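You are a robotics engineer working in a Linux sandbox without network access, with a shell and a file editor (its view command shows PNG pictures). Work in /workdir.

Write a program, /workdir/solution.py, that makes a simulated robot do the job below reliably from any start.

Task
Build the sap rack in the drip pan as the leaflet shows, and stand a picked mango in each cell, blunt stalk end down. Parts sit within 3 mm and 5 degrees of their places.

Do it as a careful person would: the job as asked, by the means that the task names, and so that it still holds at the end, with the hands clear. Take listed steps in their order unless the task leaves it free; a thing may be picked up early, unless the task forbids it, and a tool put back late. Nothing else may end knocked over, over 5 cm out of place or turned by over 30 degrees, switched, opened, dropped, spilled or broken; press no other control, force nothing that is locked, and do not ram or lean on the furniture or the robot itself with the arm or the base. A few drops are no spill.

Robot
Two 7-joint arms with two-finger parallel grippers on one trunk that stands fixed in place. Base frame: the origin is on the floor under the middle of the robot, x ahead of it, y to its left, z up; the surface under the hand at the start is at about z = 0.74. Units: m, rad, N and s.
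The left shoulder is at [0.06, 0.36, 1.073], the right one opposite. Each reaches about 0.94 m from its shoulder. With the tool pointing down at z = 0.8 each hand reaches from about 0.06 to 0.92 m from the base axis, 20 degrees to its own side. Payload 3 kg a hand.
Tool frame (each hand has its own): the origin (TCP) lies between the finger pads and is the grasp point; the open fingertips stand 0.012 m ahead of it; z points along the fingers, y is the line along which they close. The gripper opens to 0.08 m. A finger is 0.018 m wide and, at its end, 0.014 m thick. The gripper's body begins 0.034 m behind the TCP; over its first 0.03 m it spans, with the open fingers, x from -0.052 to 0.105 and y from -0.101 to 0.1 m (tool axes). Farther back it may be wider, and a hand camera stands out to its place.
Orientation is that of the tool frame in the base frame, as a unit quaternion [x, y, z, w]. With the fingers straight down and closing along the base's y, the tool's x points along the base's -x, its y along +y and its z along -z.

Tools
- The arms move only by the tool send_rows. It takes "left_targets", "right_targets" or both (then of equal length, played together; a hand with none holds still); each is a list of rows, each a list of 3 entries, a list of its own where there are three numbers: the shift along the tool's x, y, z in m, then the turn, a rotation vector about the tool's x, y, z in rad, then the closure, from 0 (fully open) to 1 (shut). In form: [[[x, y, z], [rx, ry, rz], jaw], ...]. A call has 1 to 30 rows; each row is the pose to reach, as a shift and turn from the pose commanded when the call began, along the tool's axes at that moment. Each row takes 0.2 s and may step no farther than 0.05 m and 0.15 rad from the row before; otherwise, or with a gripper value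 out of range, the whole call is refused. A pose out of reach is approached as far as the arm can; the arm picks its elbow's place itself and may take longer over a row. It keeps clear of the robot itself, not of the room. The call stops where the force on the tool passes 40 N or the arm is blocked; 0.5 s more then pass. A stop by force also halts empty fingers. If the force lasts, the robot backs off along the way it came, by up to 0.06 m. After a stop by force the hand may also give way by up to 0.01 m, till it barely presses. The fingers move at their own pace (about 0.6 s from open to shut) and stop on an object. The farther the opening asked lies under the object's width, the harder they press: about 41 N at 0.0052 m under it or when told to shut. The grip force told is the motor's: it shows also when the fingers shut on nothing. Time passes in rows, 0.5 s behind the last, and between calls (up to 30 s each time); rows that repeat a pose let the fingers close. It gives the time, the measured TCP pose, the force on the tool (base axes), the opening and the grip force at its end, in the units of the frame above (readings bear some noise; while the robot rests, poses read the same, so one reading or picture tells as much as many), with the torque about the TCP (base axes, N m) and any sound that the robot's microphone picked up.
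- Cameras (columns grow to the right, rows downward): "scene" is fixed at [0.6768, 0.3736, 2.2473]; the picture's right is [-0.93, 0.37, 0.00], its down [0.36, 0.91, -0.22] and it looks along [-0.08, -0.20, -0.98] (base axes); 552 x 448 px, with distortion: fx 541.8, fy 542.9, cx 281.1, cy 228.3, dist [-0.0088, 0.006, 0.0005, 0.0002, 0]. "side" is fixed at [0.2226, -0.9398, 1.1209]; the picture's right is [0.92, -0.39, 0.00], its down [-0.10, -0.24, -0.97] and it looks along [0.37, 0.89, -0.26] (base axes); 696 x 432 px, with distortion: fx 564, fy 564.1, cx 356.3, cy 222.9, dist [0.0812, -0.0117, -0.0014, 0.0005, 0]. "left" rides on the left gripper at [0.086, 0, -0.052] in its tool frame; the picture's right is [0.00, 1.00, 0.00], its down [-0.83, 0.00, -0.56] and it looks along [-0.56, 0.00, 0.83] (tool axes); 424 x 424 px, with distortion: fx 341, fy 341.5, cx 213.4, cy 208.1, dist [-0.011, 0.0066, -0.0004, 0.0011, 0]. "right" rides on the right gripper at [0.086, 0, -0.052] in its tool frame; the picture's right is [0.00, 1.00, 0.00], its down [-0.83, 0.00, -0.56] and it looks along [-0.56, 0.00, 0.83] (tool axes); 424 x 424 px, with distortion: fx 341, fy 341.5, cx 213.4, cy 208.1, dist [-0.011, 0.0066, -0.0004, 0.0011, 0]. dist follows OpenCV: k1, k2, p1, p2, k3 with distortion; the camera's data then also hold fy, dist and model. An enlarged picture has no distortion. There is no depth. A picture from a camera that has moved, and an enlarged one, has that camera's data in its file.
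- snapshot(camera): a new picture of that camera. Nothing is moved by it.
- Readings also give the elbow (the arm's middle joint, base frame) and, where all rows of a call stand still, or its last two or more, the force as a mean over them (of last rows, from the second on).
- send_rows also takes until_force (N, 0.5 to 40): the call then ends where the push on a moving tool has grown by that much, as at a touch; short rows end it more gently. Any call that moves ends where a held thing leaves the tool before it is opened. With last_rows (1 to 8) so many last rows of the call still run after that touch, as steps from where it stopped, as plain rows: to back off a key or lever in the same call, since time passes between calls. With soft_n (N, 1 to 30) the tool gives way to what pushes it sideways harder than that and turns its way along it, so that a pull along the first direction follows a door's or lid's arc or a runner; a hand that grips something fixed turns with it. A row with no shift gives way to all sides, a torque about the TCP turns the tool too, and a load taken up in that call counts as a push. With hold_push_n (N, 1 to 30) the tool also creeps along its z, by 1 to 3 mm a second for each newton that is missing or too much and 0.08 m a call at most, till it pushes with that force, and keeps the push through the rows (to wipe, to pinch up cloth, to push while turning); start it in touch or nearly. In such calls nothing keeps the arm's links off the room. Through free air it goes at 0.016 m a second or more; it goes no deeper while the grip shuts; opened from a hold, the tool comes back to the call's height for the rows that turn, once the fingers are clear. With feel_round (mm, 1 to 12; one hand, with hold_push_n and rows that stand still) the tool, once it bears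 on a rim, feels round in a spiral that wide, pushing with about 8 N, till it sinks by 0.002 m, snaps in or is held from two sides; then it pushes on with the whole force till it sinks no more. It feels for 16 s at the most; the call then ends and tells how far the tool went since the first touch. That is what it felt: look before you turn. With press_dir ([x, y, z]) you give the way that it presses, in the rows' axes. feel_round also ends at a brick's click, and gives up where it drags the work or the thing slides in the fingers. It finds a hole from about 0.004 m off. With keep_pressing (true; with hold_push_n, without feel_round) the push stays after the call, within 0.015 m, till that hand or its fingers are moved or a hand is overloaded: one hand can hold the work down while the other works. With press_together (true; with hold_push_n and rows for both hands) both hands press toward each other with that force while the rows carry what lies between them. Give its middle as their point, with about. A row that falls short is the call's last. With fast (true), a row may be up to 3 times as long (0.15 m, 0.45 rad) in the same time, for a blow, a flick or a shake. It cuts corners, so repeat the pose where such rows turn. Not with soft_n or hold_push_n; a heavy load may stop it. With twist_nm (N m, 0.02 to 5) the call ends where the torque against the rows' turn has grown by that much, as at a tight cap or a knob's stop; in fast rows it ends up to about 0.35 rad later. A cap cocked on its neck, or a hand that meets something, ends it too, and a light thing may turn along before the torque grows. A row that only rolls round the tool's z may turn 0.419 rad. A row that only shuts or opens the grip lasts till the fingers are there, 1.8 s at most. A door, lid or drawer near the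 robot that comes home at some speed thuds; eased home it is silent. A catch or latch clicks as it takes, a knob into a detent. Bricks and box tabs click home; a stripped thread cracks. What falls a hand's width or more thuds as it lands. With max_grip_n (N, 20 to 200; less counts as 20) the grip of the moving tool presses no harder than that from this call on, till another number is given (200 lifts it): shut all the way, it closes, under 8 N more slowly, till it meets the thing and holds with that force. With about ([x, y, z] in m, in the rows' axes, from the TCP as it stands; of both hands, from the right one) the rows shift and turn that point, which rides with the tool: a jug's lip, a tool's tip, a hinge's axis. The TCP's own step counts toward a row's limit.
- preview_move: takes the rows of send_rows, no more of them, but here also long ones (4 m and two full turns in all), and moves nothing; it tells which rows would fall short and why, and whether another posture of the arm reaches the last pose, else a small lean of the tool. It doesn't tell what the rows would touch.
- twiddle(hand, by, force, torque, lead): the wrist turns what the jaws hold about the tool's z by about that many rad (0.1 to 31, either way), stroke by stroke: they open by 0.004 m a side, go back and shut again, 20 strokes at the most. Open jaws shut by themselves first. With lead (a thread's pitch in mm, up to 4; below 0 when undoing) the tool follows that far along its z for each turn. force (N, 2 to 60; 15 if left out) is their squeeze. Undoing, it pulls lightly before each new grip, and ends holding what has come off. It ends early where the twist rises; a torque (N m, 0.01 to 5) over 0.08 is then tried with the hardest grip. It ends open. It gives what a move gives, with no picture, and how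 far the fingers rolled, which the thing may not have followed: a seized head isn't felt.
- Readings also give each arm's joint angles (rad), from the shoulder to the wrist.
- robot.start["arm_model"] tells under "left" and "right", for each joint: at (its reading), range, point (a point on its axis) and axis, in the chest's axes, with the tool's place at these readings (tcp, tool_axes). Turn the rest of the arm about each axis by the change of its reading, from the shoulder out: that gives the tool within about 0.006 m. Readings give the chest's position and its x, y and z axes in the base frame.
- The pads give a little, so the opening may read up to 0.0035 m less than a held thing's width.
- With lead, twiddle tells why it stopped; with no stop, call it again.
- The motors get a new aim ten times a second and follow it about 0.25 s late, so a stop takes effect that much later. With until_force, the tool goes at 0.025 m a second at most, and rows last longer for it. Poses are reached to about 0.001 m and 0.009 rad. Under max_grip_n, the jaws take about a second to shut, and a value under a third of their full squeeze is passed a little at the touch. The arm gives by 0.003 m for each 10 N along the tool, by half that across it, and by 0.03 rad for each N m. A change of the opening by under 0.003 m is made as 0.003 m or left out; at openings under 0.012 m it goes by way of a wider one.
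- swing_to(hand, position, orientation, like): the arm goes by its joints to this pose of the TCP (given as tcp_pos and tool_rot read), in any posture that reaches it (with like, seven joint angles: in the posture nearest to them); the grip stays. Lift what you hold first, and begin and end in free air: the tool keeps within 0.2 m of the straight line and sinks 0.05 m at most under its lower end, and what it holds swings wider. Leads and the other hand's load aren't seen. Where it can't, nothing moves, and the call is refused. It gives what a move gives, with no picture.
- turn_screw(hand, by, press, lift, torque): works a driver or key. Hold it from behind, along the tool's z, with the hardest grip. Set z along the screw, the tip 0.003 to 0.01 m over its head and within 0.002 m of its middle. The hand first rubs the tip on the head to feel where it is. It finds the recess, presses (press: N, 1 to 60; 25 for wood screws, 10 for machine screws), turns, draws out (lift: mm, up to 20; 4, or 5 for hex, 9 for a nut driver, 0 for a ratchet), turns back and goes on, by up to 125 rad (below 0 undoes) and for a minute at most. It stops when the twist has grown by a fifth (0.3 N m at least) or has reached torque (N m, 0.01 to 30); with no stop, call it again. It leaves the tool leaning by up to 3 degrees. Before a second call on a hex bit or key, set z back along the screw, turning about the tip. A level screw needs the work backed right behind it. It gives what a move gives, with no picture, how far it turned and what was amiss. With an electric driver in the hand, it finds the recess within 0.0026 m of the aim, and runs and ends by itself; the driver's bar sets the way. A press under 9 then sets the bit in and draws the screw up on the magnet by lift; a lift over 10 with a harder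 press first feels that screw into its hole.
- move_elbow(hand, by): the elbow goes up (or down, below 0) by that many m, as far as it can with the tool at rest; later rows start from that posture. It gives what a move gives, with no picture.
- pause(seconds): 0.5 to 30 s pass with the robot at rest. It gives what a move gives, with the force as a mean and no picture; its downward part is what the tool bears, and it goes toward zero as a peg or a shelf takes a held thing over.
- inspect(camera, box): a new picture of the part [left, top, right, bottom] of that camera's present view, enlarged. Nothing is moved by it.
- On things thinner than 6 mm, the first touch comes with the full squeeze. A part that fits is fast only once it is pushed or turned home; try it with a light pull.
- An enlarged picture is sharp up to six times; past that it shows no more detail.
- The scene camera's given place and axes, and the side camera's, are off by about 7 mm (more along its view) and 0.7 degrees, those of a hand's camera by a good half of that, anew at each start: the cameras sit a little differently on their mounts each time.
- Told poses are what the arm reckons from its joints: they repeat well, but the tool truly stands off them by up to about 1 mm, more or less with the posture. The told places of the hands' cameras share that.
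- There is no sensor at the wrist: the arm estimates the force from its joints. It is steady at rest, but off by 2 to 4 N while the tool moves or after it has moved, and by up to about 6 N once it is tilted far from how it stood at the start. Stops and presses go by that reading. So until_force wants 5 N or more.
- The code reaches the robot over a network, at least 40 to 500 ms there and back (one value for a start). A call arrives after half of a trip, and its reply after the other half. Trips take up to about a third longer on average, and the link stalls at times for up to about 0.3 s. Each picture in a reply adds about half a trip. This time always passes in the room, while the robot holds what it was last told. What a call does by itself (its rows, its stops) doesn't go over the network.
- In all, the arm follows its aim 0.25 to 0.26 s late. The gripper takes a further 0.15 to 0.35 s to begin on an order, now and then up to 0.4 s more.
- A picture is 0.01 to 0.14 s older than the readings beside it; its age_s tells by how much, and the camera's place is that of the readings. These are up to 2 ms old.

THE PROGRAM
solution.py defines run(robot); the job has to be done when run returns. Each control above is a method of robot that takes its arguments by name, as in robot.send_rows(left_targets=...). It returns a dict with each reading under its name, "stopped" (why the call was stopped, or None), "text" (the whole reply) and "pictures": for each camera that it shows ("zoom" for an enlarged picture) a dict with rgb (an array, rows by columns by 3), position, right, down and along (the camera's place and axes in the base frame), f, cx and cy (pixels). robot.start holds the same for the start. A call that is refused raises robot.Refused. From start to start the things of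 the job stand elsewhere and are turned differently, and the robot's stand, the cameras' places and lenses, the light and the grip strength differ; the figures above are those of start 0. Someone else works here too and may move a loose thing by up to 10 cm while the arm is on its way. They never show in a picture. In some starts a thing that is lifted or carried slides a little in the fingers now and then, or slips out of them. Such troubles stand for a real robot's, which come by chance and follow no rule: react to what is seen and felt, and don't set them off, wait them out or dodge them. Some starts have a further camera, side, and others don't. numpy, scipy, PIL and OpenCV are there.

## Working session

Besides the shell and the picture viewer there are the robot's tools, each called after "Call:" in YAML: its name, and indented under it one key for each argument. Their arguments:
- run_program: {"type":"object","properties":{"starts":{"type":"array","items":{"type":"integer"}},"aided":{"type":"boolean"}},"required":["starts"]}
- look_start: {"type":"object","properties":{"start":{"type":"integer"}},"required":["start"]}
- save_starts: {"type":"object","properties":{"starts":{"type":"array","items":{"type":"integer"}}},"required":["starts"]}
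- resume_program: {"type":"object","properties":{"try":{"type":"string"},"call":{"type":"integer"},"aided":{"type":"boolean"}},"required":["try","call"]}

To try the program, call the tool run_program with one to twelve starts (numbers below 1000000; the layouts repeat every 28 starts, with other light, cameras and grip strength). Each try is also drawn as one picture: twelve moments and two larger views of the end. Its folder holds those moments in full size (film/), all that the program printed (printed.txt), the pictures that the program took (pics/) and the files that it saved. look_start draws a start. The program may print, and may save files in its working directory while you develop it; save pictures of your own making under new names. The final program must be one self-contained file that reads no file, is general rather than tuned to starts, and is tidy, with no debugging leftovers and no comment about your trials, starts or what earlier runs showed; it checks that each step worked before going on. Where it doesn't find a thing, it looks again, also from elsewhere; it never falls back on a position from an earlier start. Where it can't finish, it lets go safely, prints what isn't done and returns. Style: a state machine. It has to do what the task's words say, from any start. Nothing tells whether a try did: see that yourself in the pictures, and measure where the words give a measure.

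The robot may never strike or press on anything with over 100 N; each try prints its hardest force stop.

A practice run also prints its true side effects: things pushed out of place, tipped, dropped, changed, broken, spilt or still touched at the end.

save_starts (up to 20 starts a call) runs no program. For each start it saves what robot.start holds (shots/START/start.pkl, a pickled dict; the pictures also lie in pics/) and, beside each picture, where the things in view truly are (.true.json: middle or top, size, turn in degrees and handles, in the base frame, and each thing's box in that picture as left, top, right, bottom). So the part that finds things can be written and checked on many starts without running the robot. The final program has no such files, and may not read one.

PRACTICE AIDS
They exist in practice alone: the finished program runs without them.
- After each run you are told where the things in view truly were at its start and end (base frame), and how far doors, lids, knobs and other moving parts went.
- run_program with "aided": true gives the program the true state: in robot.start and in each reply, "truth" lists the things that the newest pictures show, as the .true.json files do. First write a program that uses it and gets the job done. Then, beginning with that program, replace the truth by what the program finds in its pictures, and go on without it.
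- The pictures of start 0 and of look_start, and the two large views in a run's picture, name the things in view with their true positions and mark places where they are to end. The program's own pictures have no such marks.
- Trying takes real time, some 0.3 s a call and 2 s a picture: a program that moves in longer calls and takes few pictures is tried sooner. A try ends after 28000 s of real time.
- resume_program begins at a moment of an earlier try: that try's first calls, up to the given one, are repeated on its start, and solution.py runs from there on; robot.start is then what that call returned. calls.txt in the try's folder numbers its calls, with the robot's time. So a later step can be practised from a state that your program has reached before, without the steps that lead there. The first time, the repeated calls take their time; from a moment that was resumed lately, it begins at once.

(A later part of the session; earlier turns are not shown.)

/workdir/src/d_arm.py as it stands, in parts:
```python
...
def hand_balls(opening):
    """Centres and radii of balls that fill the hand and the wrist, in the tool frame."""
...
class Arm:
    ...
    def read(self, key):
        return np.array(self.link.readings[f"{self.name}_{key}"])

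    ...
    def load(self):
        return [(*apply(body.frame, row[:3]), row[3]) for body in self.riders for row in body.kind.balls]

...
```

```bash
cd /workdir && cat src/c_vision.py
```

```text
# ---------------------------------------------------------------- seeing

WOOD_CHROMA = np.array([0.18, -0.21])


def chroma(rgb):
    logs = np.log(rgb + 8)
    return logs[..., ::2] - logs[..., 1:2]


def colour_cast(pictures):
    """How far a camera's colours are off, judged by the wood that fills most of its pictures."""
    values = np.concatenate([chroma(cv2.blur(p["rgb"].astype(np.float32), (3, 3))).reshape(-1, 2)
                             for p in pictures])
    warmth = values[:, 0] - values[:, 1]
    low, high = np.percentile(warmth, (45, 85))
    return np.median(values[(warmth > low) & (warmth < high)], axis=0) - WOOD_CHROMA


def lookup(image, pixels):
    """The image's values at an array of pixel places."""
    places = pixels.reshape(len(pixels), -1, 2).astype(np.float32)
    values = cv2.remap(image, places, None, cv2.INTER_LINEAR, borderMode=cv2.BORDER_REPLICATE)
    return values.reshape(pixels.shape[:-1] + image.shape[2:])


class View:
    """A picture of a hand's camera, with a map of the likelihood of each colour."""

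    def __init__(self, picture, arm):
        self.arm, self.tool, self.opening = arm, arm.pose, arm.opening
        self.picture = picture
        self.focal = picture["f"]
        self.centre = np.array([picture["cx"], picture["cy"]]) - 0.3
        self.rgb = cv2.GaussianBlur(picture["rgb"].astype(np.float32), (0, 0), 0.8)
        self.nudge = np.eye(4)
        self.classify()

    def classify(self):
        red, blue = np.moveaxis(chroma(self.rgb) - self.arm.cast, -1, 0)
        warm, green, light = (red - blue) / 2, -(red + blue) / 2, self.rgb.mean(axis=2)
        grey = ramp(warm, 0.15, 0.09) * ramp(warm, -0.2, -0.12) * ramp(green, 0.14, 0.08)
        maps = dict(orange=ramp(warm, 0.32, 0.44), green=ramp(green, 0.08, 0.17),
                    blue=ramp(warm, -0.1, -0.26) * ramp(green, 0.16, 0.08),
                    grey=grey, pale=grey * ramp(light, 50, 70), dark=grey * ramp(light, 80, 55))
        self.maps = {name: values.astype(np.float32) for name, values in maps.items()}

    @property
    def camera(self):
        return self.tool @ self.nudge @ self.arm.mount

    def place_of(self, body):
        """The body's pose at the time of this picture."""
        return self.tool @ self.nudge @ body.frame if body.base is self.arm else body.pose

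    def project(self, points):
        """Pixels and depths."""
        local = apply(inverse(self.camera), points)
        depth = np.maximum(local[..., 2], 1e-3)
        return local[..., :2] / depth[..., None] * self.focal + self.centre, depth

    def holds(self, pixels):
        return ((pixels > 3) & (pixels < np.array(self.rgb.shape[1::-1]) - 4)).all(axis=-1)

    def screens(self, bodies):
        """The (pose, blocks) of all that can hide something in this picture."""
        found = [(self.tool @ self.nudge, finger_shape(self.opening)[1].blocks)]
        for body in bodies:
            found += [(self.place_of(body) @ local, shape.blocks)
                      for shape, local in body.kind.pieces if len(shape.blocks)]
        return found

    def hidden(self, points, screens):
        covered = np.zeros(len(points), bool)
        for frame, blocks in screens:
            back = inverse(frame)
            start = apply(back, points)
            way = unit(apply(back, self.camera[:3, 3]) - start) + 1e-9
            bounds = np.stack([blocks[..., 0].min(axis=0), blocks[..., 1].max(axis=0)], axis=-1)
            near = np.flatnonzero(rays_hit(start, way, bounds[None]) & ~covered)
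            covered[near] = rays_hit(start[near], way[near], blocks)
        return covered

    def edges(self, shape, frame, screens):
        """Visible samples: points, pixels, outward normals, outline flags, weights, pixels per m."""
        points, along, outward, outline = shape.facing(apply(inverse(frame), self.camera[:3, 3]))
        world = apply(frame, points)
        pixels, depth = self.project(world)
        along, outward = (self.project(apply(frame, points + 1e-4 * way))[0] - pixels
                          for way in (along, unit(outward)))
        scale = self.focal / depth
        weight = np.minimum(np.linalg.norm(along, axis=1) / (1e-4 * scale), 1)
        normal = unit(along[:, ::-1] * (1, -1))
        normal[(normal * outward).sum(axis=1) < 0] *= -1
        keep = self.holds(pixels) & (depth > 0.02) & (weight > 0.15)
        keep[keep] = ~self.hidden(world[keep], screens)
        return [a[keep] for a in (world, pixels, normal, outline, weight, scale)]

    def match(self, shape, frame, screens, reach):
        """Look across each visible sample, about `reach` far, for an edge of the shape's colour."""
        points, pixels, normal, outline, weight, scale = self.edges(shape, frame, screens)
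        if not len(points):
            return None
        spread = np.maximum(reach * scale, 1.5)
        steps = span(min(1.5 * spread.max(), 60) + 3, 1.0)
        line = pixels[:, None] + steps[:, None] * normal[:, None]
        sideways = normal[:, None, ::-1] * (1, -1)
        profile = sum(lookup(self.rgb, line + k * sideways) for k in (-1.5, 0, 1.5)) / 3
        slope = np.linalg.norm(np.gradient(profile, axis=1), axis=2)
        colour = lookup(self.maps[shape.colour], line)
        inside, outside = np.roll(colour, 2, axis=1), np.roll(colour, -2, axis=1)
        evidence = np.where(outline[:, None], inside * (1 - 0.5 * outside), 0.7 * inside * outside)
        peak = (slope >= np.roll(slope, 1, 1)) & (slope > np.roll(slope, -1, 1)) & (slope > 2)
        peak[:, :2] = peak[:, -2:] = False
        merit = peak * slope / (slope + 10) * (0.1 + evidence)
        rows = np.arange(len(points))
        best = (merit * np.exp(-0.5 * (steps / spread[:, None]) ** 2)).argmax(axis=1)
        best = np.clip(best, 1, len(steps) - 2)
        before, at, after = (slope[rows, best + k] for k in (-1, 0, 1))
        fraction = 0.5 * (before - after) / np.minimum(before - 2 * at + after, -1e-6)
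        miss = steps[best] + np.clip(fraction, -0.5, 0.5)
        tolerance = np.maximum(0.5 * reach * scale, 0.6)
        good = peak[rows, best] & (evidence[rows, best] > 0.25) & (abs(miss) < 2 * tolerance)
        camera = inverse(self.camera)
        local = apply(camera, points)
        pull = np.c_[normal, -(normal * local[:, :2]).sum(axis=1) / local[:, 2]] * scale[:, None]
        return Match(points, pull @ camera[:3, :3], miss,
                     merit[rows, best] * np.sqrt(weight) / (1 + (miss / tolerance) ** 2) ** 2,
                     weight[outline].sum(), weight[outline & good].sum())


def rays_hit(start, way, blocks):
    enter = (blocks[None, :, :, 0] + 0.15 * MM - start[:, None]) / way[:, None]
    leave = (blocks[None, :, :, 1] - 0.15 * MM - start[:, None]) / way[:, None]
    first, last = np.minimum(enter, leave).max(axis=2), np.maximum(enter, leave).min(axis=2)
    return (last > np.maximum(first, 2.2 * MM)).any(axis=1)


@dataclass
class Match:
    points: np.ndarray
    pull: np.ndarray        # pixels across the edge for each metre that a point moves
    miss: np.ndarray        # pixels from the sample to the edge found
    weight: np.ndarray
    seen: float             # outline samples in view
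    confirmed: float        # those of them that lie on an edge of the right colour

    def slopes(self, frame):
        """How the samples move across their edges with a small motion in this frame."""
        pull = self.pull @ frame[:3, :3]
        return np.c_[pull, np.cross(apply(inverse(frame), self.points), pull)]


def leeway(x, y, z, roll, pitch, yaw):
    """Standard deviations of a pose along its own axes, from millimetres and degrees."""
    return np.array([x * MM, y * MM, z * MM, roll * DEG, pitch * DEG, yaw * DEG])


ON_TABLE = leeway(10, 10, 0.4, 0.1, 0.1, 5)
ARM_ERROR = leeway(0.2, 0.2, 0.2, 0.04, 0.04, 0.06)
MOUNT_ERROR = leeway(4, 4, 8, 0.5, 0.5, 0.5)
COARSE = (4, 3, 2, 1.2, 0.8, 0.6)
FINE = (1.5, 1, 0.7, 0.5)


def fit(free, views, scene, reaches=COARSE, calibrate=False):
    """Move the bodies in `free` (body: leeway) so that their edges lie on those in the views.

    With `calibrate`, the camera's mount is fitted too, with the fingers as a further target.
    Gives for each body the share of its visible outline that was confirmed.
    """
    bodies, arm = list(free), views[0].arm
    stations = [next(i for i, other in enumerate(views) if gap(other.tool, view.tool)[0] < MM)
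                for view in views]
    sigma = np.concatenate([*free.values(), *[ARM_ERROR] * len(views),
                            MOUNT_ERROR if calibrate else np.full(6, 1e-9)])
    state = np.zeros(len(sigma))
    start, mount = [body.frame for body in bodies], arm.mount
    scene = list(scene) + [b for body in bodies for b in [body] + body.riders if b not in scene]
    for reach in reaches:
        normal, gradient = np.diag(sigma ** -2), -state / sigma ** 2
        seen, confirmed = np.zeros(len(bodies)), np.zeros(len(bodies))

        def add(match, *terms):
            slopes = np.zeros((len(match.miss), len(state)))
            for block, frame, sign in terms:
                slopes[:, 6 * block:6 * block + 6] = sign * match.slopes(frame)
            weighted = slopes.T * match.weight
            normal[:] += weighted @ slopes
            gradient[:] += weighted @ match.miss

        for view, station in zip(views, stations):
            screens, tool = view.screens(scene), view.tool @ view.nudge
            lens = (len(bodies) + len(views), view.camera, -1)
            for i, body in enumerate(bodies):
                place = view.place_of(body)
                terms = [(i, place, 1), lens]
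                if body.base is not view.arm:
                    terms.append((len(bodies) + station, tool, -1))
                for shape, local in body.pieces(without=bodies):
                    match = view.match(shape, place @ local, screens, reach * MM)
                    if match:
                        add(match, *terms)
                        seen[i] += match.seen
                        confirmed[i] += match.confirmed
            match = calibrate and view.match(finger_shape(view.opening)[0], tool, [], reach * MM / 3)
            if match:
                match.weight *= 0.2
                add(match, lens)
        state += np.linalg.solve(normal, gradient)
        blocks = state.reshape(-1, 6)
        for body, frame, step in zip(bodies, start, blocks):
            body.frame = frame @ from_vector(step)
        for view, station in zip(views, stations):
            view.nudge = from_vector(blocks[len(bodies) + station])
        arm.mount = mount @ from_vector(blocks[-1])
    return dict(zip(bodies, confirmed / np.maximum(seen, 15)))


def search(body, frames, shifts, views, scene, blur):
    """Put the body at the pose, out of `frames` moved by `shifts`, where its colours stand out most.

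    Gives that contrast, from 0 to 1. The frames and shifts are in the base frame.
    """
    others = [other for other in scene if other is not body and other.base is not body]
    scores = np.zeros((len(frames), len(shifts)))
    counts = np.zeros(len(frames))
    for view in views:
        screens, softened = view.screens(others), {}
        for i, frame in enumerate(frames):
            own = [(frame @ local, shape.blocks) for shape, local in body.pieces() if len(shape.blocks)]
            for shape, local in body.pieces():
                points, _, normal, outline, weight, scale = view.edges(shape, frame @ local, screens + own)
                chosen = np.flatnonzero(outline)
                if not len(chosen):
                    continue
                stride = len(chosen) // 50 + 1
                chosen = chosen[::stride]
                if shape.colour not in softened:
                    width = max(0.5 * blur * np.median(scale), 0.5)
                    softened[shape.colour] = cv2.GaussianBlur(view.maps[shape.colour], (0, 0), width)
                colour = softened[shape.colour]
                pixels = view.project(points[chosen] + shifts[:, None])[0]
                across = normal[chosen] * np.maximum(blur * scale[chosen], 1.5)[:, None]
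                contrast = (lookup(colour, pixels - across) - lookup(colour, pixels + across))
                scores[i] += stride * (contrast * view.holds(pixels)) @ weight[chosen]
                counts[i] += stride * weight[chosen].sum()
    scores /= np.maximum(counts, 0.7 * counts.max() + 1)[:, None]
    i, j = np.unravel_index(scores.argmax(), scores.shape)
    body.pose = shift(*shifts[j]) @ frames[i]
    return scores[i, j]


def search_nearby(body, views, scene, distance, angle, step):
    """Search for the body slid over the table and turned about the vertical."""
    place = body.pose
    radius = np.linalg.norm(body.corners[:, :2] - place[:2, 3], axis=1).max()
    about = shift(*place[:3, 3])
    frames = [about @ turn(z=a) @ inverse(about) @ place for a in span(angle, 1.5 * step / min(radius, 0.2))]
    shifts = grid(span(distance, step), span(distance, step), [0])
    return search(body, frames, shifts, views, scene, max(0.8 * step, 1.5 * MM))


class TableMap:
    """The views laid flat over the table, to find things by their footprints."""
    STEP = 3 * MM
    X, Y = np.arange(0.12, 1.2, STEP), np.arange(-0.75, 0.8, STEP)

    def __init__(self, views):
        self.views = views
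        self.cells = np.stack(np.meshgrid(self.X, self.Y, [0.0]), axis=-1)[:, :, 0]

    def layer(self, colour, height):
        total, count = 0, 0
        for view in self.views:
            points = self.cells + (0, 0, TABLE + height)
            pixels, depth = view.project(points)
            inside = view.holds(pixels) & (depth > 0.05)
            inside[inside] = ~view.hidden(points[inside], view.screens([]))
            total, count = total + inside * lookup(view.maps[colour], pixels), count + inside
        return (total / np.maximum(count, 1)).astype(np.float32)

    def find(self, footprint, height, count, yaws, apart=0.04):
        """The best places (x, y, yaw) for a footprint: rectangles (colour, weight, x0, x1, y0, y1)."""
        colours = {row[0] for row in footprint}
        layers = {colour: self.layer(colour, height) for colour in colours}
        reach = np.hypot(*np.abs([row[2:] for row in footprint]).reshape(-1, 2, 2).max(axis=(0, 2)))
        x, y = np.meshgrid(*[span(reach, self.STEP / MM)] * 2)
        scores = []
        for yaw in yaws:
            u, v = x * np.cos(yaw) + y * np.sin(yaw), y * np.cos(yaw) - x * np.sin(yaw)
            kernels = dict.fromkeys(colours, 0)
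            for colour, weight, x0, x1, y0, y1 in footprint:
                inside = (u > x0) & (u < x1) & (v > y0) & (v < y1)
                kernels[colour] = kernels[colour] + weight * inside / inside.sum()
            scores.append(sum(cv2.filter2D(layers[colour], -1, kernel.astype(np.float32),
                                           borderType=cv2.BORDER_CONSTANT)
                              for colour, kernel in kernels.items()))
        best, which = np.max(scores, axis=0), np.argmax(scores, axis=0)
        places = []
        while len(places) < count and best.max() > 0.15:
            cell = np.unravel_index(best.argmax(), best.shape)
            places.append((*self.cells[cell][:2], yaws[which[cell]]))
            best[np.linalg.norm(self.cells - self.cells[cell], axis=-1) < apart] = 0
        return places


def island(colour, half_x, half_y, y=0, margin=14, weight=1.0):
    """A footprint: a patch of a colour with none of it round about."""
    share = half_x * half_y / ((half_x + margin) * (half_y + margin))
    return [(colour, weight / (1 - share), -half_x, half_x, y - half_y, y + half_y),
            (colour, -weight / (1 - share), -half_x - margin, half_x + margin,
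             y - half_y - margin, y + half_y + margin)]


FOOTPRINTS = {
    PAN: (island("grey", 165, 66) + [("dark", 0.25, x - 10, x + 10, -55, 55) for x in (-138, 138)]
          + [("dark", -0.5, -110, 110, -50, 50)], 12 * MM),
    STAND: ([row for y in (0, 42, 84) for row in island("orange", 52, 8, y, weight=1 / 3)]
            + [("pale", 0.3, -52, 52, -95, -35)], 30 * MM),
    REST: ([row for y in (21, 63) for row in island("blue", 152, 8, y, weight=0.5)]
           + [("grey", 0.2, -140, 140, y - 5, y + 5) for y in (-63, -21)], 26 * MM),
    LEAFLET: ([("pale", 1, -205, 205, 0, 45), ("pale", -0.6, -210, 210, -35, 0),
               ("pale", -0.2, -260, -215, 0, 30), ("pale", -0.2, 215, 260, 0, 30)], 0.0),
    MANGO: (island("green", 50, 23, margin=10), 25 * MM),
}
```

```bash
cd /workdir && cat src/d_arm.py
```

```text
# ---------------------------------------------------------------- arms

class Chain:
    """An arm's kinematics, for many postures at once."""
    EASY = np.array([0, 0.2, 0, 2.0, 0, 0.9, -0.785])
    STRAIN = np.array([0.3, 0.3, 1.0, 0.1, 0.3, 0.1, 0.05])
    SEEDS = np.array([[swivel, 0.3, 0, 2.0, wrist, 0.9, roll] for roll in (-2.9, -0.8, 1.3)
                      for swivel, wrist in ((0, 0), (0.6, -1.2), (0.6, 1.2))])

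    def __init__(self, model, chest):
        self.home = np.array(model["at"])
        self.low, self.high = np.array(model["range"]).T
        self.axes, self.points = unit(np.array(model["axis"])), np.array(model["point"]) + chest
        self.tool = pose(Rotation.from_matrix(np.array(model["tool_axes"]).T).as_matrix(),
                         np.array(model["tcp"]) + chest)

    def forward(self, joints):
        """Tool poses, and the joints' axes and places."""
        frames = np.tile(np.eye(4), (len(joints), 1, 1))
        axes, points = [], []
        for axis, point, angle in zip(self.axes, self.points, (joints - self.home).T):
            axes.append(frames[:, :3, :3] @ axis)
            points.append(frames[:, :3, :3] @ point + frames[:, :3, 3])
            skew, angle = np.cross(np.eye(3), axis), angle[:, None, None]
            frames[:, :3, :3] @= np.eye(3) + np.sin(angle) * skew + (1 - np.cos(angle)) * (skew @ skew)
            frames[:, :3, 3] = points[-1] - frames[:, :3, :3] @ point
        return frames @ self.tool, np.stack(axes, axis=1), np.stack(points, axis=1)

    def follow(self, targets, joints, steps=12, ease=0.0):
        """Postures that reach the targets from those given, and their costs (inf: out of reach)."""
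        for step in range(steps + 1):
            tools, axes, points = self.forward(joints)
            twist = Rotation.from_matrix(targets[:, :3, :3] @ tools[:, :3, :3].transpose(0, 2, 1))
            error = np.c_[targets[:, :3, 3] - tools[:, :3, 3], 0.3 * twist.as_rotvec()]
            if step == steps:
                break
            slopes = np.concatenate([np.cross(axes, tools[:, None, :3, 3] - points), 0.3 * axes], axis=2)
            drift = self.STRAIN * (self.EASY - joints) + 3 * (
                np.maximum(self.low + 0.4 - joints, 0) - np.maximum(joints - self.high + 0.4, 0))
            drift *= ease * (step < steps - 6)
            rest = error - (drift[:, None] @ slopes)[:, 0]
            change = drift + (slopes @ np.linalg.solve(
                slopes.transpose(0, 2, 1) @ slopes + 3e-4 * np.eye(6), rest[..., None]))[..., 0]
            change /= np.maximum(1, abs(change).max(axis=1, keepdims=True) / 0.4)
            joints = np.clip(joints + change, self.low, self.high)
        room = np.minimum(joints - self.low, self.high - joints).min(axis=1)
        cost = ((self.STRAIN * (joints - self.EASY) ** 2).sum(axis=1)
                + 15 * np.maximum(0.35 - room, 0) + 8 * np.maximum(0.9 - joints[:, 3], 0))
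        return joints, np.where((np.linalg.norm(error, axis=1) < MM) & (room > 0.08), cost, np.inf)

    def solve(self, targets):
        """The easiest posture for each target, and its cost."""
        count, rows = len(self.SEEDS), np.arange(len(targets))
        joints, cost = self.follow(np.repeat(targets, count, axis=0),
                                   np.tile(self.SEEDS, (len(targets), 1)), steps=30, ease=0.3)
        best = rows * count + cost.reshape(-1, count).argmin(axis=1)
        return joints[best], cost[best]


def hand_balls(opening):
    """Centres and radii of balls that fill the hand and the wrist, in the tool frame."""
    half = opening / MM / 2
    rows = [(0, y, z, 20.5) for y in np.linspace(-82, 82, 13) for z in (-53, -70, -88)]
    rows += [(x, y, -41, 7) for x in (-11, 11) for y in np.linspace(-91, 91, 15)]
    rows += [(-44, y, z, 10) for y in (-9, 9) for z in (-52, -72)]
    rows += [(92, y, -63, 19.5) for y in (-3, 3)] + [(x, 0, 0.4 * x - 105, 7) for x in (35, 50, 65)]
    rows += [(0, 0, z, 46) for z in (-140, -175, -210, -245)]
    rows += [(-45, -45, -130, 28), (-62, -62, -125, 24), (0, 70, -120, 18), (0, 95, -105, 18)]
    for side in (-1, 1):
        rows += [(x, side * (half + 7.5), z, 7.5) for x in (-3.5, 3.5) for z in (4.5, -3)]
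        rows += [(0, side * (half + 14), -13, 9), (0, side * (half + 18), -25, 9.5)]
    return np.array(rows) * MM


def distances(centres, radii, slabs):
    """For each set of balls, the least distance to the table and the slabs."""
    least = (centres[..., 2] - radii).min(axis=-1) - TABLE
    for frame, half, rounding in slabs:
        outside = abs(apply(inverse(frame), centres)) - half
        apart = np.linalg.norm(np.maximum(outside, 0), axis=-1) + np.minimum(outside.max(axis=-1), 0)
        least = np.minimum(least, (apart - radii).min(axis=-1) - rounding)
    return least


class Setback(Exception):
    """A step did not work out."""


class Arm:
    """One arm with its gripper and camera. `link` holds the robot and its latest readings."""
    MOUNT = shift(0.086, 0, -0.052) @ turn(y=-34.2 * DEG) @ turn(z=90 * DEG)
    WIDE = 0.08

    def __init__(self, link, name):
        self.link, self.name = link, name
        self.side = 1 if name == "left" else -1
        start = link.robot.start
        self.chain = Chain(start["arm_model"][name], np.array(start["chest position"]))
        self.lens = start["pictures"][name]
        self.mount, self.cast = self.MOUNT, np.zeros(2)
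        self.closure = 0.0
        self.riders = []

    def read(self, key):
        return np.array(self.link.readings[f"{self.name}_{key}"])

    @property
    def pose(self):
        return pose(Rotation.from_quat(self.read("tool_rot")).as_matrix(), self.read("tcp_pos"))

    @property
    def joints(self):
        return self.read("joint angles")

    @property
    def opening(self):
        return float(self.read("gripper_width"))

    def balls(self, joints, opening, load=()):
        """Centres and radii of balls that fill the arm and its load, for each posture."""
        tools, axes, points = self.chain.forward(joints)
        carried = np.concatenate([hand_balls(opening), np.reshape(load, (-1, 4))])
        centres = np.einsum("nij,kj->nki", tools[:, :3, :3], carried[:, :3]) + tools[:, None, :3, 3]
        elbow, wrist, hinge = points[:, 3], points[:, 5], axes[:, 5]
        links = [elbow + (wrist - elbow) * f for f in np.linspace(0, 0.8, 6)]
        links += [wrist + hinge * across - (wrist - elbow) * back
                  for across, back in ((0, 0), (0.07, 0), (0.07, 0.2), (0.05, 0.4))]
        radii = np.r_[carried[:, 3], [0.075] * 3 + [0.06] * 3, [0.058] * 4]
        return np.concatenate([centres, np.stack(links, axis=1)], axis=1), radii

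    def load(self):
        return [(*apply(body.frame, row[:3]), row[3]) for body in self.riders for row in body.kind.balls]

    def send(self, steps, **options):
        """Send shifts and turns as rows. Gives why they were stopped, or None."""
        rows = [[list(map(float, step[:3])), list(map(float, step[3:])), self.closure] for step in steps]
        return self.link.call("send_rows", **{f"{self.name}_targets": rows}, **options)["stopped"]

    def line(self, target, step=0.025, **options):
        """Move the tool straight to the target. Gives why it was stopped, or None."""
        while True:
            way = to_vector(inverse(self.pose) @ target)
            count = int(max(np.linalg.norm(way[:3]) / step, np.linalg.norm(way[3:]) / 0.1)) + 1
            stopped = self.send([way * i / count for i in range(1, min(count, 30) + 1)], **options)
            if stopped or count <= 30:
                return stopped

    def glide(self, target, step=0.025, **options):
        """Move straight through free air."""
        stopped = self.line(target, step, **options)
        if stopped or gap(self.pose, target)[0] > 4 * MM:
            raise Setback(f"the {self.name} hand did not get to its goal: {stopped}")

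    def settle(self, target):
        """Take up what is left of the way to a near target."""
        for _ in range(3):
            distance, angle = gap(self.pose, target)
            if distance < 0.3 * MM and angle < 0.15 * DEG:
                break
            self.glide(target, 0.01)

    def swing(self, joints):
        tool = self.chain.forward(joints[None])[0][0]
        reply = self.link.call("swing_to", hand=self.name, position=tool[:3, 3].tolist(),
                               orientation=Rotation.from_matrix(tool[:3, :3]).as_quat().tolist(),
                               like=joints.tolist())
        if reply["stopped"]:
            raise Setback(f"the {self.name} arm was stopped: {reply['stopped']}")

    def set_opening(self, width):
        self.closure = float(np.clip(1 - width / self.WIDE, 0, 1))
        self.send(np.zeros((2, 6)))

    def aim(self, rotation, point, distance):
        """The tool pose with this orientation whose camera sees the point clear of the fingers."""
        seen_at = apply(self.mount, unit(np.array([0, -0.1, 1])) * distance)
        return pose(rotation[:3, :3], point - rotation[:3, :3] @ seen_at)

    def look(self, points=None, margin=0.012):
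        """A picture of the whole view, or enlarged on the points."""
        size = np.array(self.lens["rgb"].shape[1::-1])
        low, high = np.zeros(2), size
        if points is not None:
            local = apply(inverse(self.pose @ self.mount), points)
            depth = np.maximum(local[:, 2:], 0.03)
            pixels = local[:, :2] / depth * self.lens["f"] + (self.lens["cx"], self.lens["cy"])
            border = margin * self.lens["f"] / depth
            low, high = np.clip((pixels - border).min(0), 0, size), np.clip((pixels + border).max(0), 0, size)
        half = max((high - low).max(), size.max() / 5) / 2
        middle = np.clip((low + high) / 2, half, size - half)
        box = [int(round(v)) for v in (*(middle - half), *(middle + half))]
        reply = self.link.call("inspect", camera=self.name, box=box)
        return View(next(iter(reply["pictures"].values())), self)


class Link:
    """The robot and its latest readings."""

    def __init__(self, robot):
        self.robot, self.readings = robot, robot.start

    def call(self, control, **arguments):
        try:
            reply = getattr(self.robot, control)(**arguments)
        except self.robot.Refused as refusal:
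            raise Setback(f"{control} was refused: {refusal}") from refusal
        if "left_tcp_pos" in reply:
            self.readings = reply
        return reply
```

```bash
cd /workdir && cat dev/t4.py dev/data.py dev/mont.py dev/core0.py; sed -n 1,200p dev/vis0.py | grep -n "def " ; cat shots/0/pics/000_scene.true.json | head -c 2500; ls shots/0/pics; cat runs/005_start0/calls.txt | head -20
```

```text
from lib import *
import pickle,time
from mont import mont
import core0
np.set_printoptions(precision=4,suppress=True,linewidth=200)
print(Arm.MOUNT-core0.MOUNT)
# forearm side check: draw balls on a start picture
class R: pass
ims=[]
for s in (0,4):
  r=R(); r.start=pickle.load(open(f'shots/{s}/start.pkl','rb')); L=Link(r)
  for cam in ('scene','side'):
    p=r.start['pictures'][cam]; im=p['rgb'][...,::-1].copy(); C=inverse(pose(np.array([p['right'],p['down'],p['along']]).T,p['position']))
    for h in('left','right'):
        a=Arm(L,h); c,rad=a.balls(a.joints[None],0.08); q=apply(C,c[0])
        for x,rr in zip(q,rad): cv2.circle(im,(int(x[0]/x[2]*p['f']+p['cx']),int(x[1]/x[2]*p['f']+p['cy'])),int(rr/x[2]*p['f']),(0,0,255),1)
    ims.append(im)
mont(ims,'dev/m.png',2)
import sys; sys.path.insert(0,'/workdir/dev')
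from core0 import *
import cv2
from mont import mont
np.set_printoptions(precision=4,suppress=True,linewidth=200)
def load(path):
    st,log=pickle.load(open(path,'rb'))
    last=st; tag=None; out={}
    for n,k,r in log:
        if n=='tag': tag=k; continue
        if 'left_tcp_pos' in r: last=r
        if n in('inspect','snapshot'):
            h=k['camera']; p=dict(list(r['pictures'].values())[0])
            p['hand']=h; p['last']=last
            p['C']=pose(Rot.from_matrix(np.array([p['right'],p['down'],p['along']]).T).as_matrix(),p['position'])
            if h in('left','right'):
                p['T']=pose(Rot.from_quat(last[h+'_tool_rot']).as_matrix(),last[h+'_tcp_pos']); p['q']=np.array(last[h+'_joint angles']); p['w']=last[h+'_gripper_width']
            out.setdefault(tag,[]).append(p)
    return st,out
def bgr(p): return np.ascontiguousarray(p['rgb'][...,::-1])
import sys,cv2,numpy as np
def mont(files,out,cols,scale=1.0):
    ims=[cv2.imread(f) if isinstance(f,str) else f for f in files]
    ims=[cv2.resize(i,None,fx=scale,fy=scale,interpolation=cv2.INTER_AREA if scale<1 else cv2.INTER_CUBIC) for i in ims]
    h=max(i.shape[0] for i in ims);w=max(i.shape[1] for i in ims)
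    rows=(len(ims)+cols-1)//cols
    M=np.zeros((rows*h,cols*w,3),np.uint8)
    for k,i in enumerate(ims):
        M[k//cols*h:k//cols*h+i.shape[0],k%cols*w:k%cols*w+i.shape[1]]=i
    cv2.imwrite(out,M)
if __name__=='__main__':
    mont(sys.argv[4:],sys.argv[1],int(sys.argv[2]),float(sys.argv[3]))
import numpy as np, pickle, time
from scipy.spatial.transform import Rotation as Rot
def pose(R,p):
    T=np.eye(4); T[:3,:3]=R; T[:3,3]=p; return T
def inv(T): return pose(T[:3,:3].T,-T[:3,:3].T@T[:3,3])
def rv(v): return Rot.from_rotvec(v).as_matrix()
def Rz(a): return rv([0,0,a])
MOUNT=pose(Rot.from_matrix(np.array([[0,1,0],[-0.827,0,-0.562],[-0.562,0,0.827]]).T).as_matrix(),[0.086,0,-0.052])
DOWN=np.diag([-1.,1,-1])
def cam_pose(eye, target, up=(0,0,1)):
    eye=np.array(eye,float)
    a=np.array(target,float)-eye; a/=np.linalg.norm(a)
    r=np.cross(a,up); r/=np.linalg.norm(r); d=np.cross(a,r)
    return pose(np.array([r,d,a]).T,eye)@inv(MOUNT)
class Bot:
    def __init__(s,robot):
        s.r=robot; s.last=robot.start; s.jaw={'left':0,'right':0}; s.log=[]
    def call(s,name,**k):
        t=time.time()
        r=getattr(s.r,name)(**k)
        if 'left_tcp_pos' in r: s.last=r
        s.log.append((name,k,r))
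        return r
    def T(s,h): return pose(Rot.from_quat(s.last[h+'_tool_rot']).as_matrix(),s.last[h+'_tcp_pos'])
    def swing(s,h,T,**k):
        try: return s.call('swing_to',hand=h,position=[float(x) for x in T[:3,3]],orientation=[float(x) for x in Rot.from_matrix(T[:3,:3]).as_quat()],**k)
        except s.r.Refused as e: print('refused',e); return None
    def move(s,h,T,jaw=None,step=0.03,rstep=0.12,extra=0,**k):
        if jaw is not None: s.jaw[h]=jaw
        D=inv(s.T(h))@T; v=D[:3,3]; w=Rot.from_matrix(D[:3,:3]).as_rotvec()
        n=int(max(1,np.ceil(np.linalg.norm(v)/step),np.ceil(np.linalg.norm(w)/rstep)))
        rows=[[list(map(float,v*i/n)),list(map(float,w*i/n)),s.jaw[h]] for i in range(1,n+1)]
        rows+=[rows[-1]]*extra
        return s.call('send_rows',**{h+'_targets':rows},**k)
    def zoom(s,h,P,factor):
        C=inv(s.T(h)@MOUNT); q=C[:3,:3]@P+C[:3,3]
        u=213.4+341*q[0]/q[2]; v=208.1+341*q[1]/q[2]; w=212/factor
        u=np.clip(u,w,424-w); v=np.clip(v,w,424-w)
        return s.call('inspect',camera=h,box=[int(u-w),int(v-w),int(u+w),int(v+w)])
    def save(s,name='log.pkl'): pickle.dump((s.r.start,s.log),open(name,'wb'))
4:def pose(R=np.eye(3),p=(0,0,0)):
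6:def inv(T): return pose(T[:3,:3].T,-T[:3,:3].T@T[:3,3])
7:def twist(x): return pose(Rotation.from_rotvec(x[3:]).as_matrix(),x[:3])
8:def untwist(T): return np.r_[T[:3,3],Rotation.from_matrix(T[:3,:3]).as_rotvec()]
9:def apply(T,P): return P@T[:3,:3].T+T[:3,3]
10:def unit(v): return v/np.maximum(np.linalg.norm(v,axis=-1,keepdims=True),1e-12)
11:def flat(x,y,z,yaw): return twist(np.array([x,y,z,0,0,yaw]))
12:def ramp(v,lo,hi): return np.clip((v-lo)/(hi-lo),0,1)
14:def prism(profile,y0,y1):
24:def box_edges(x0,x1,y0,y1,z0,z1): return prism([(x0,z0),(x1,z0),(x1,z1),(x0,z1)],y0,y1)
27:    def __init__(s,colour,edges,blocks,counts=None,gap=2.5):
35:    def outline(s,eye):
40:def slotted(colour,half,height,top,bottom,thick=5,counts=None):
55:def hidden(P,eye,T,blocks,skin=0.15*MM,start=2.2*MM):
63:    def __init__(s,pic,C,cast):
71:    def project(s,P):
73:def lookup(im,uv):
77:def seen(shape,T,view,others):
90:def match(shape,T,view,others,reach):
109:def contrast(shape,Ts,T0,view,others,step=1.5*MM):
118:def draw(view,bodies,scale=1):
{"time_s": 0.0, "things": [{"name": "drip pan", "centre": [0.527, 0.002, 0.753], "size": [0.33, 0.132, 0.026], "yaw": 78.0, "tilt": 0, "foot_top_z": [0.74, 0.766], "box": [243, 153, 306, 271]}, {"name": "end plate", "centre": [0.5, -0.352, 0.795], "size": [0.104, 0.005, 0.095], "yaw": 35.0, "tilt": 0, "foot_top_z": [0.748, 0.843], "box": [226, 78, 250, 115]}, {"name": "end plate", "centre": [0.524, -0.387, 0.795], "size": [0.104, 0.005, 0.095], "yaw": 35.0, "tilt": 0, "foot_top_z": [0.748, 0.843], "box": [214, 85, 233, 108]}, {"name": "cell divider", "centre": [0.428, -0.249, 0.766], "size": [0.104, 0.005, 0.036], "yaw": 35.0, "tilt": 0, "foot_top_z": [0.748, 0.784], "box": [265, 104, 285, 136]}, {"name": "cell divider", "centre": [0.452, -0.283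, 0.766], "size": [0.104, 0.005, 0.036], "yaw": 35.0, "tilt": 0, "foot_top_z": [0.748, 0.784], "box": [252, 96, 273, 129]}, {"name": "cell divider", "centre": [0.476, -0.318, 0.766], "size": [0.104, 0.005, 0.036], "yaw": 35.0, "tilt": 0, "foot_top_z": [0.748, 0.784], "box": [240, 90, 261, 122]}, {"name": "bearer rod", "centre": [0.566, 0.362, 0.761], "size": [0.293, 0.014, 0.014], "yaw": -88.0, "tilt": 9, "foot_top_z": [0.753, 0.769], "box": [287, 284, 338, 387]}, {"name": "side rail", "centre": [0.65, 0.365, 0.766], "size": [0.304, 0.005, 0.036], "yaw": -88.0, "tilt": 0, "foot_top_z": [0.748, 0.784], "box": [259, 295, 308, 403]}, {"name": "bearer rod", "centre": [0.608, 0.363, 0.761], "size": [0.293, 0.014, 0.014], "yaw": -88.0, "tilt": 9, "foot_top_z": [0.753, 0.769], "box": [273, 290, 323, 394]}, {"name": "side rail", "centre": [0.692, 0.367, 0.766], "size": [0.304, 0.005, 0.036], "yaw": -88.0, "tilt": 0, "foot_top_z": [0.748, 0.784], "box": [245, 301, 293, 410]}, {"name": "picked mango", "centre": [0.695, -0.232, 0.763], "size": [0.118, 0.056, 0.05], "yaw": 1.0, "tilt": 6, "foot_top_z": [0.732, 0.794], "box": [169, 145, 209, 169]}, {"name": "picked mango", "centre": [0.677, -0.324, 0.763], "size": [0.118, 0.056, 0.05], "yaw": -5.0, "tilt": 6, "foot_top_z": [0.732, 0.794], "box": [163, 118, 205, 139]}, {"name": "picked mango", "centre": [0.732, -0.422, 0.763], "size": [0.118, 0.056, 0.05], "yaw": 17.0, "tilt": 6, "foot_top_z": [0.732, 0.794], "box": [137, 93, 173, 119]}, {"name": "picked mango", "centre": [0.688, 0.05, 0.763], "size": [0.118, 0.056, 0.05], "yaw": -91.0, "tilt": 6, "foot_top_z": [0.732, 0.794], "box": [216, 223, 241, 264]}, {"name": "rail rest", "centre": [0.629, 0.364, 0.751], "size": [0.232, 0.1000_left.json
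000_left.png
000_left.true.json
000_right.json
000_right.png
000_right.true.json
000_scene.json
000_scene.png
000_scene.true.json
000_side.json
000_side.png
000_side.true.json
1 2.1 s swing_to
2 4.0 s swing_to
3 6.3 s send_rows
4 6.5 s inspect
5 8.7 s send_rows
6 8.9 s inspect
7 9.2 s inspect
8 12.2 s swing_to
9 12.4 s inspect
10 14.6 s swing_to
11 14.8 s inspect
12 16.9 s swing_to
13 17.1 s inspect
14 19.3 s swing_to
15 19.5 s inspect
16 21.5 s swing_to
17 21.7 s inspect
18 25.4 s swing_to
19 25.6 s inspect
20 29.0 s swing_to
```

View /workdir/start0/pics/000_scene.png

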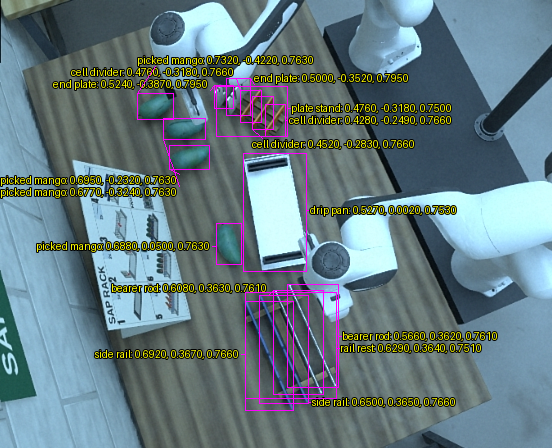

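View /workdir/start0/pics/000_side.png

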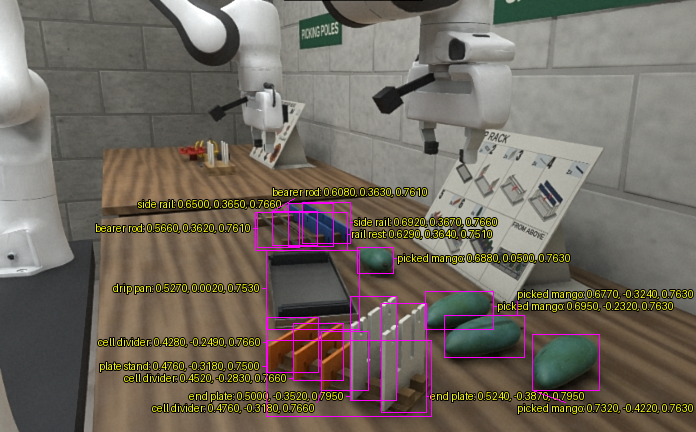

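```bash
cd /workdir && python3 - <<'E'
import re
p='src/d_arm.py'; s=open(p).read()
s=s.replace("links += [wrist + hinge * across - (wrist - elbow) * back","links += [wrist - self.side * hinge * across - (wrist - elbow) * back")
s=s.replace("def hand_balls(opening):","def hand_balls(opening, side):")
s=s.replace("rows += [(-45, -45, -130, 28), (-62, -62, -125, 24), (0, 70, -120, 18), (0, 95, -105, 18)]","rows += [(-45, 45 * side, -130, 28), (-62, 62 * side, -125, 24),\n             (0, -70 * side, -120, 18), (0, -95 * side, -105, 18)]")
s=s.replace("""    for side in (-1, 1):
        rows += [(x, side * (half + 7.5), z, 7.5) for x in (-3.5, 3.5) for z in (4.5, -3)]
        rows += [(0, side * (half + 14), -13, 9), (0, side * (half + 18), -25, 9.5)]""","""    for finger in (-1, 1):
        rows += [(x, finger * (half + 7.5), z, 7.5) for x in (-3.5, 3.5) for z in (4.5, -3)]
        rows += [(0, finger * (half + 14), -13, 9), (0, finger * (half + 18), -25, 9.5)]""")
s=s.replace("hand_balls(opening), np.reshape","hand_balls(opening, self.side), np.reshape")
open(p,'w').write(s)
E
cat src/[a-d]_*.py > dev/lib.py && python3 dev/t4.py >/dev/null && python3 - <<'E'
import pickle,json,numpy as np
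for s in range(20):
    st=pickle.load(open(f'/workdir/shots/{s}/start.pkl','rb'))
    t=json.load(open(f'/workdir/shots/{s}/pics/000_scene.true.json'))['things']
    pan=[x for x in t if x['name']=='drip pan'][0]
    print(s,np.round(st['chest position'],3),np.round(st['left_joint angles'],2),np.round(st['right_joint angles'],2),pan['foot_top_z'],len(t))
print(sorted({x['name'] for x in t}))
E
```

```text
0 [ 0.    -0.     1.073] [ 0.12 -0.1   0.1   2.45  0.01  0.79  0.22] [ 0.09  0.16  0.05  1.99 -0.01  0.99  0.14] [0.74, 0.766] 16
1 [ 0.    -0.     1.073] [ 0.16  0.19  0.08  1.91 -0.02  1.04  0.24] [ 0.15 -0.33  0.12  2.64  0.05  0.83  0.23] [0.74, 0.766] 16
2 [-0.    -0.     1.073] [-0.14 -0.19  0.01  2.44  0.    0.89 -0.13] [ 0.35 -0.01  0.08  2.3   0.    0.84  0.43] [0.74, 0.766] 16
3 [0.    0.    1.073] [-0.02 -0.13  0.01  2.42  0.    0.85 -0.01] [ 0.52 -0.03  0.09  2.27  0.    0.9   0.61] [0.74, 0.766] 16
4 [0.    0.    1.073] [ 0.24 -0.16  0.1   2.47  0.02  0.84  0.33] [ 0.14 -0.19  0.1   2.51  0.03  0.82  0.22] [0.74, 0.766] 16
5 [-0.     0.     1.073] [ 0.08 -0.34  0.03  2.52  0.01  0.96  0.1 ] [ 0.33  0.25  0.08  1.98 -0.02  0.92  0.42] [0.74, 0.766] 16
6 [-0.    -0.     1.073] [ 0.09 -0.52  0.09  2.64  0.06  1.03  0.15] [ 0.28  0.41  0.07  1.71 -0.04  1.03  0.36] [0.74, 0.766] 16
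7 [0.    0.    1.073] [0.22 0.   0.1  2.22 0.   0.93 0.31] [ 0.14  0.19  0.04  1.95 -0.01  1.    0.19] [0.74, 0.766] 16
8 [-0.    -0.     1.073] [ 0.09 -0.13  0.06  2.44  0.01  0.83  0.15] [ 0.29  0.28  0.09  1.89 -0.03  0.98  0.39] [0.74, 0.766] 16
9 [ 0.    -0.     1.073] [0.03 0.04 0.   2.22 0.   0.87 0.02] [ 0.31  0.1   0.09  1.94 -0.01  1.11  0.4 ] [0.74, 0.766] 16
10 [-0.     0.     1.073] [ 0.18 -0.1   0.1   2.25  0.01  0.99  0.26] [ 0.09  0.06 -0.02  2.23  0.    0.85  0.08] [0.74, 0.766] 16
11 [-0.    -0.     1.073] [-0.09 -0.36  0.05  2.68  0.02  0.82 -0.07] [ 0.28  0.28  0.11  1.68 -0.03  1.18  0.4 ] [0.74, 0.766] 16
12 [ 0.    -0.     1.073] [ 0.1   0.07  0.09  2.19 -0.01  0.88  0.19] [ 0.33  0.1   0.1   2.12 -0.01  0.92  0.43] [0.74, 0.766] 16
13 [-0.     0.     1.073] [ 0.15  0.15  0.08  1.84 -0.01  1.15  0.24] [ 0.1   0.18  0.11  1.96 -0.02  1.01  0.23] [0.74, 0.766] 16
14 [0.    0.    1.073] [-0.09 -0.13 -0.    2.24  0.    1.03 -0.1 ] [ 0.42 -0.06  0.09  2.29  0.01  0.91  0.51] [0.74, 0.766] 16
15 [ 0.    -0.     1.073] [ 0.12 -0.4   0.16  2.48  0.07  1.06  0.23] [ 0.11  0.11  0.08  2.07 -0.01  0.96  0.2 ] [0.74, 0.766] 15
16 [-0.    -0.     1.073] [ 0.06 -0.02  0.09  2.31  0.    0.86  0.14] [ 0.18  0.09  0.09  1.98 -0.01  1.07  0.28] [0.74, 0.766] 16
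17 [-0.    -0.     1.073] [ 0.04 -0.46  0.02  2.56  0.01  1.05  0.05] [ 0.53  0.04  0.09  2.28 -0.    0.83  0.63] [0.74, 0.766] 16
18 [-0.    -0.     1.073] [ 0.1  -0.02  0.04  2.1   0.    1.05  0.14] [ 0.32 -0.12  0.1   2.44  0.01  0.82  0.4 ] [0.74, 0.766] 16
19 [0.    0.    1.073] [0.02 0.01 0.   2.13 0.   1.01 0.02] [ 0.24  0.22  0.08  1.97 -0.02  0.96  0.33] [0.74, 0.766] 16
['bearer rod', 'cell divider', 'drip pan', 'end plate', 'picked mango', 'plate stand', 'rail rest', 'side rail']
```

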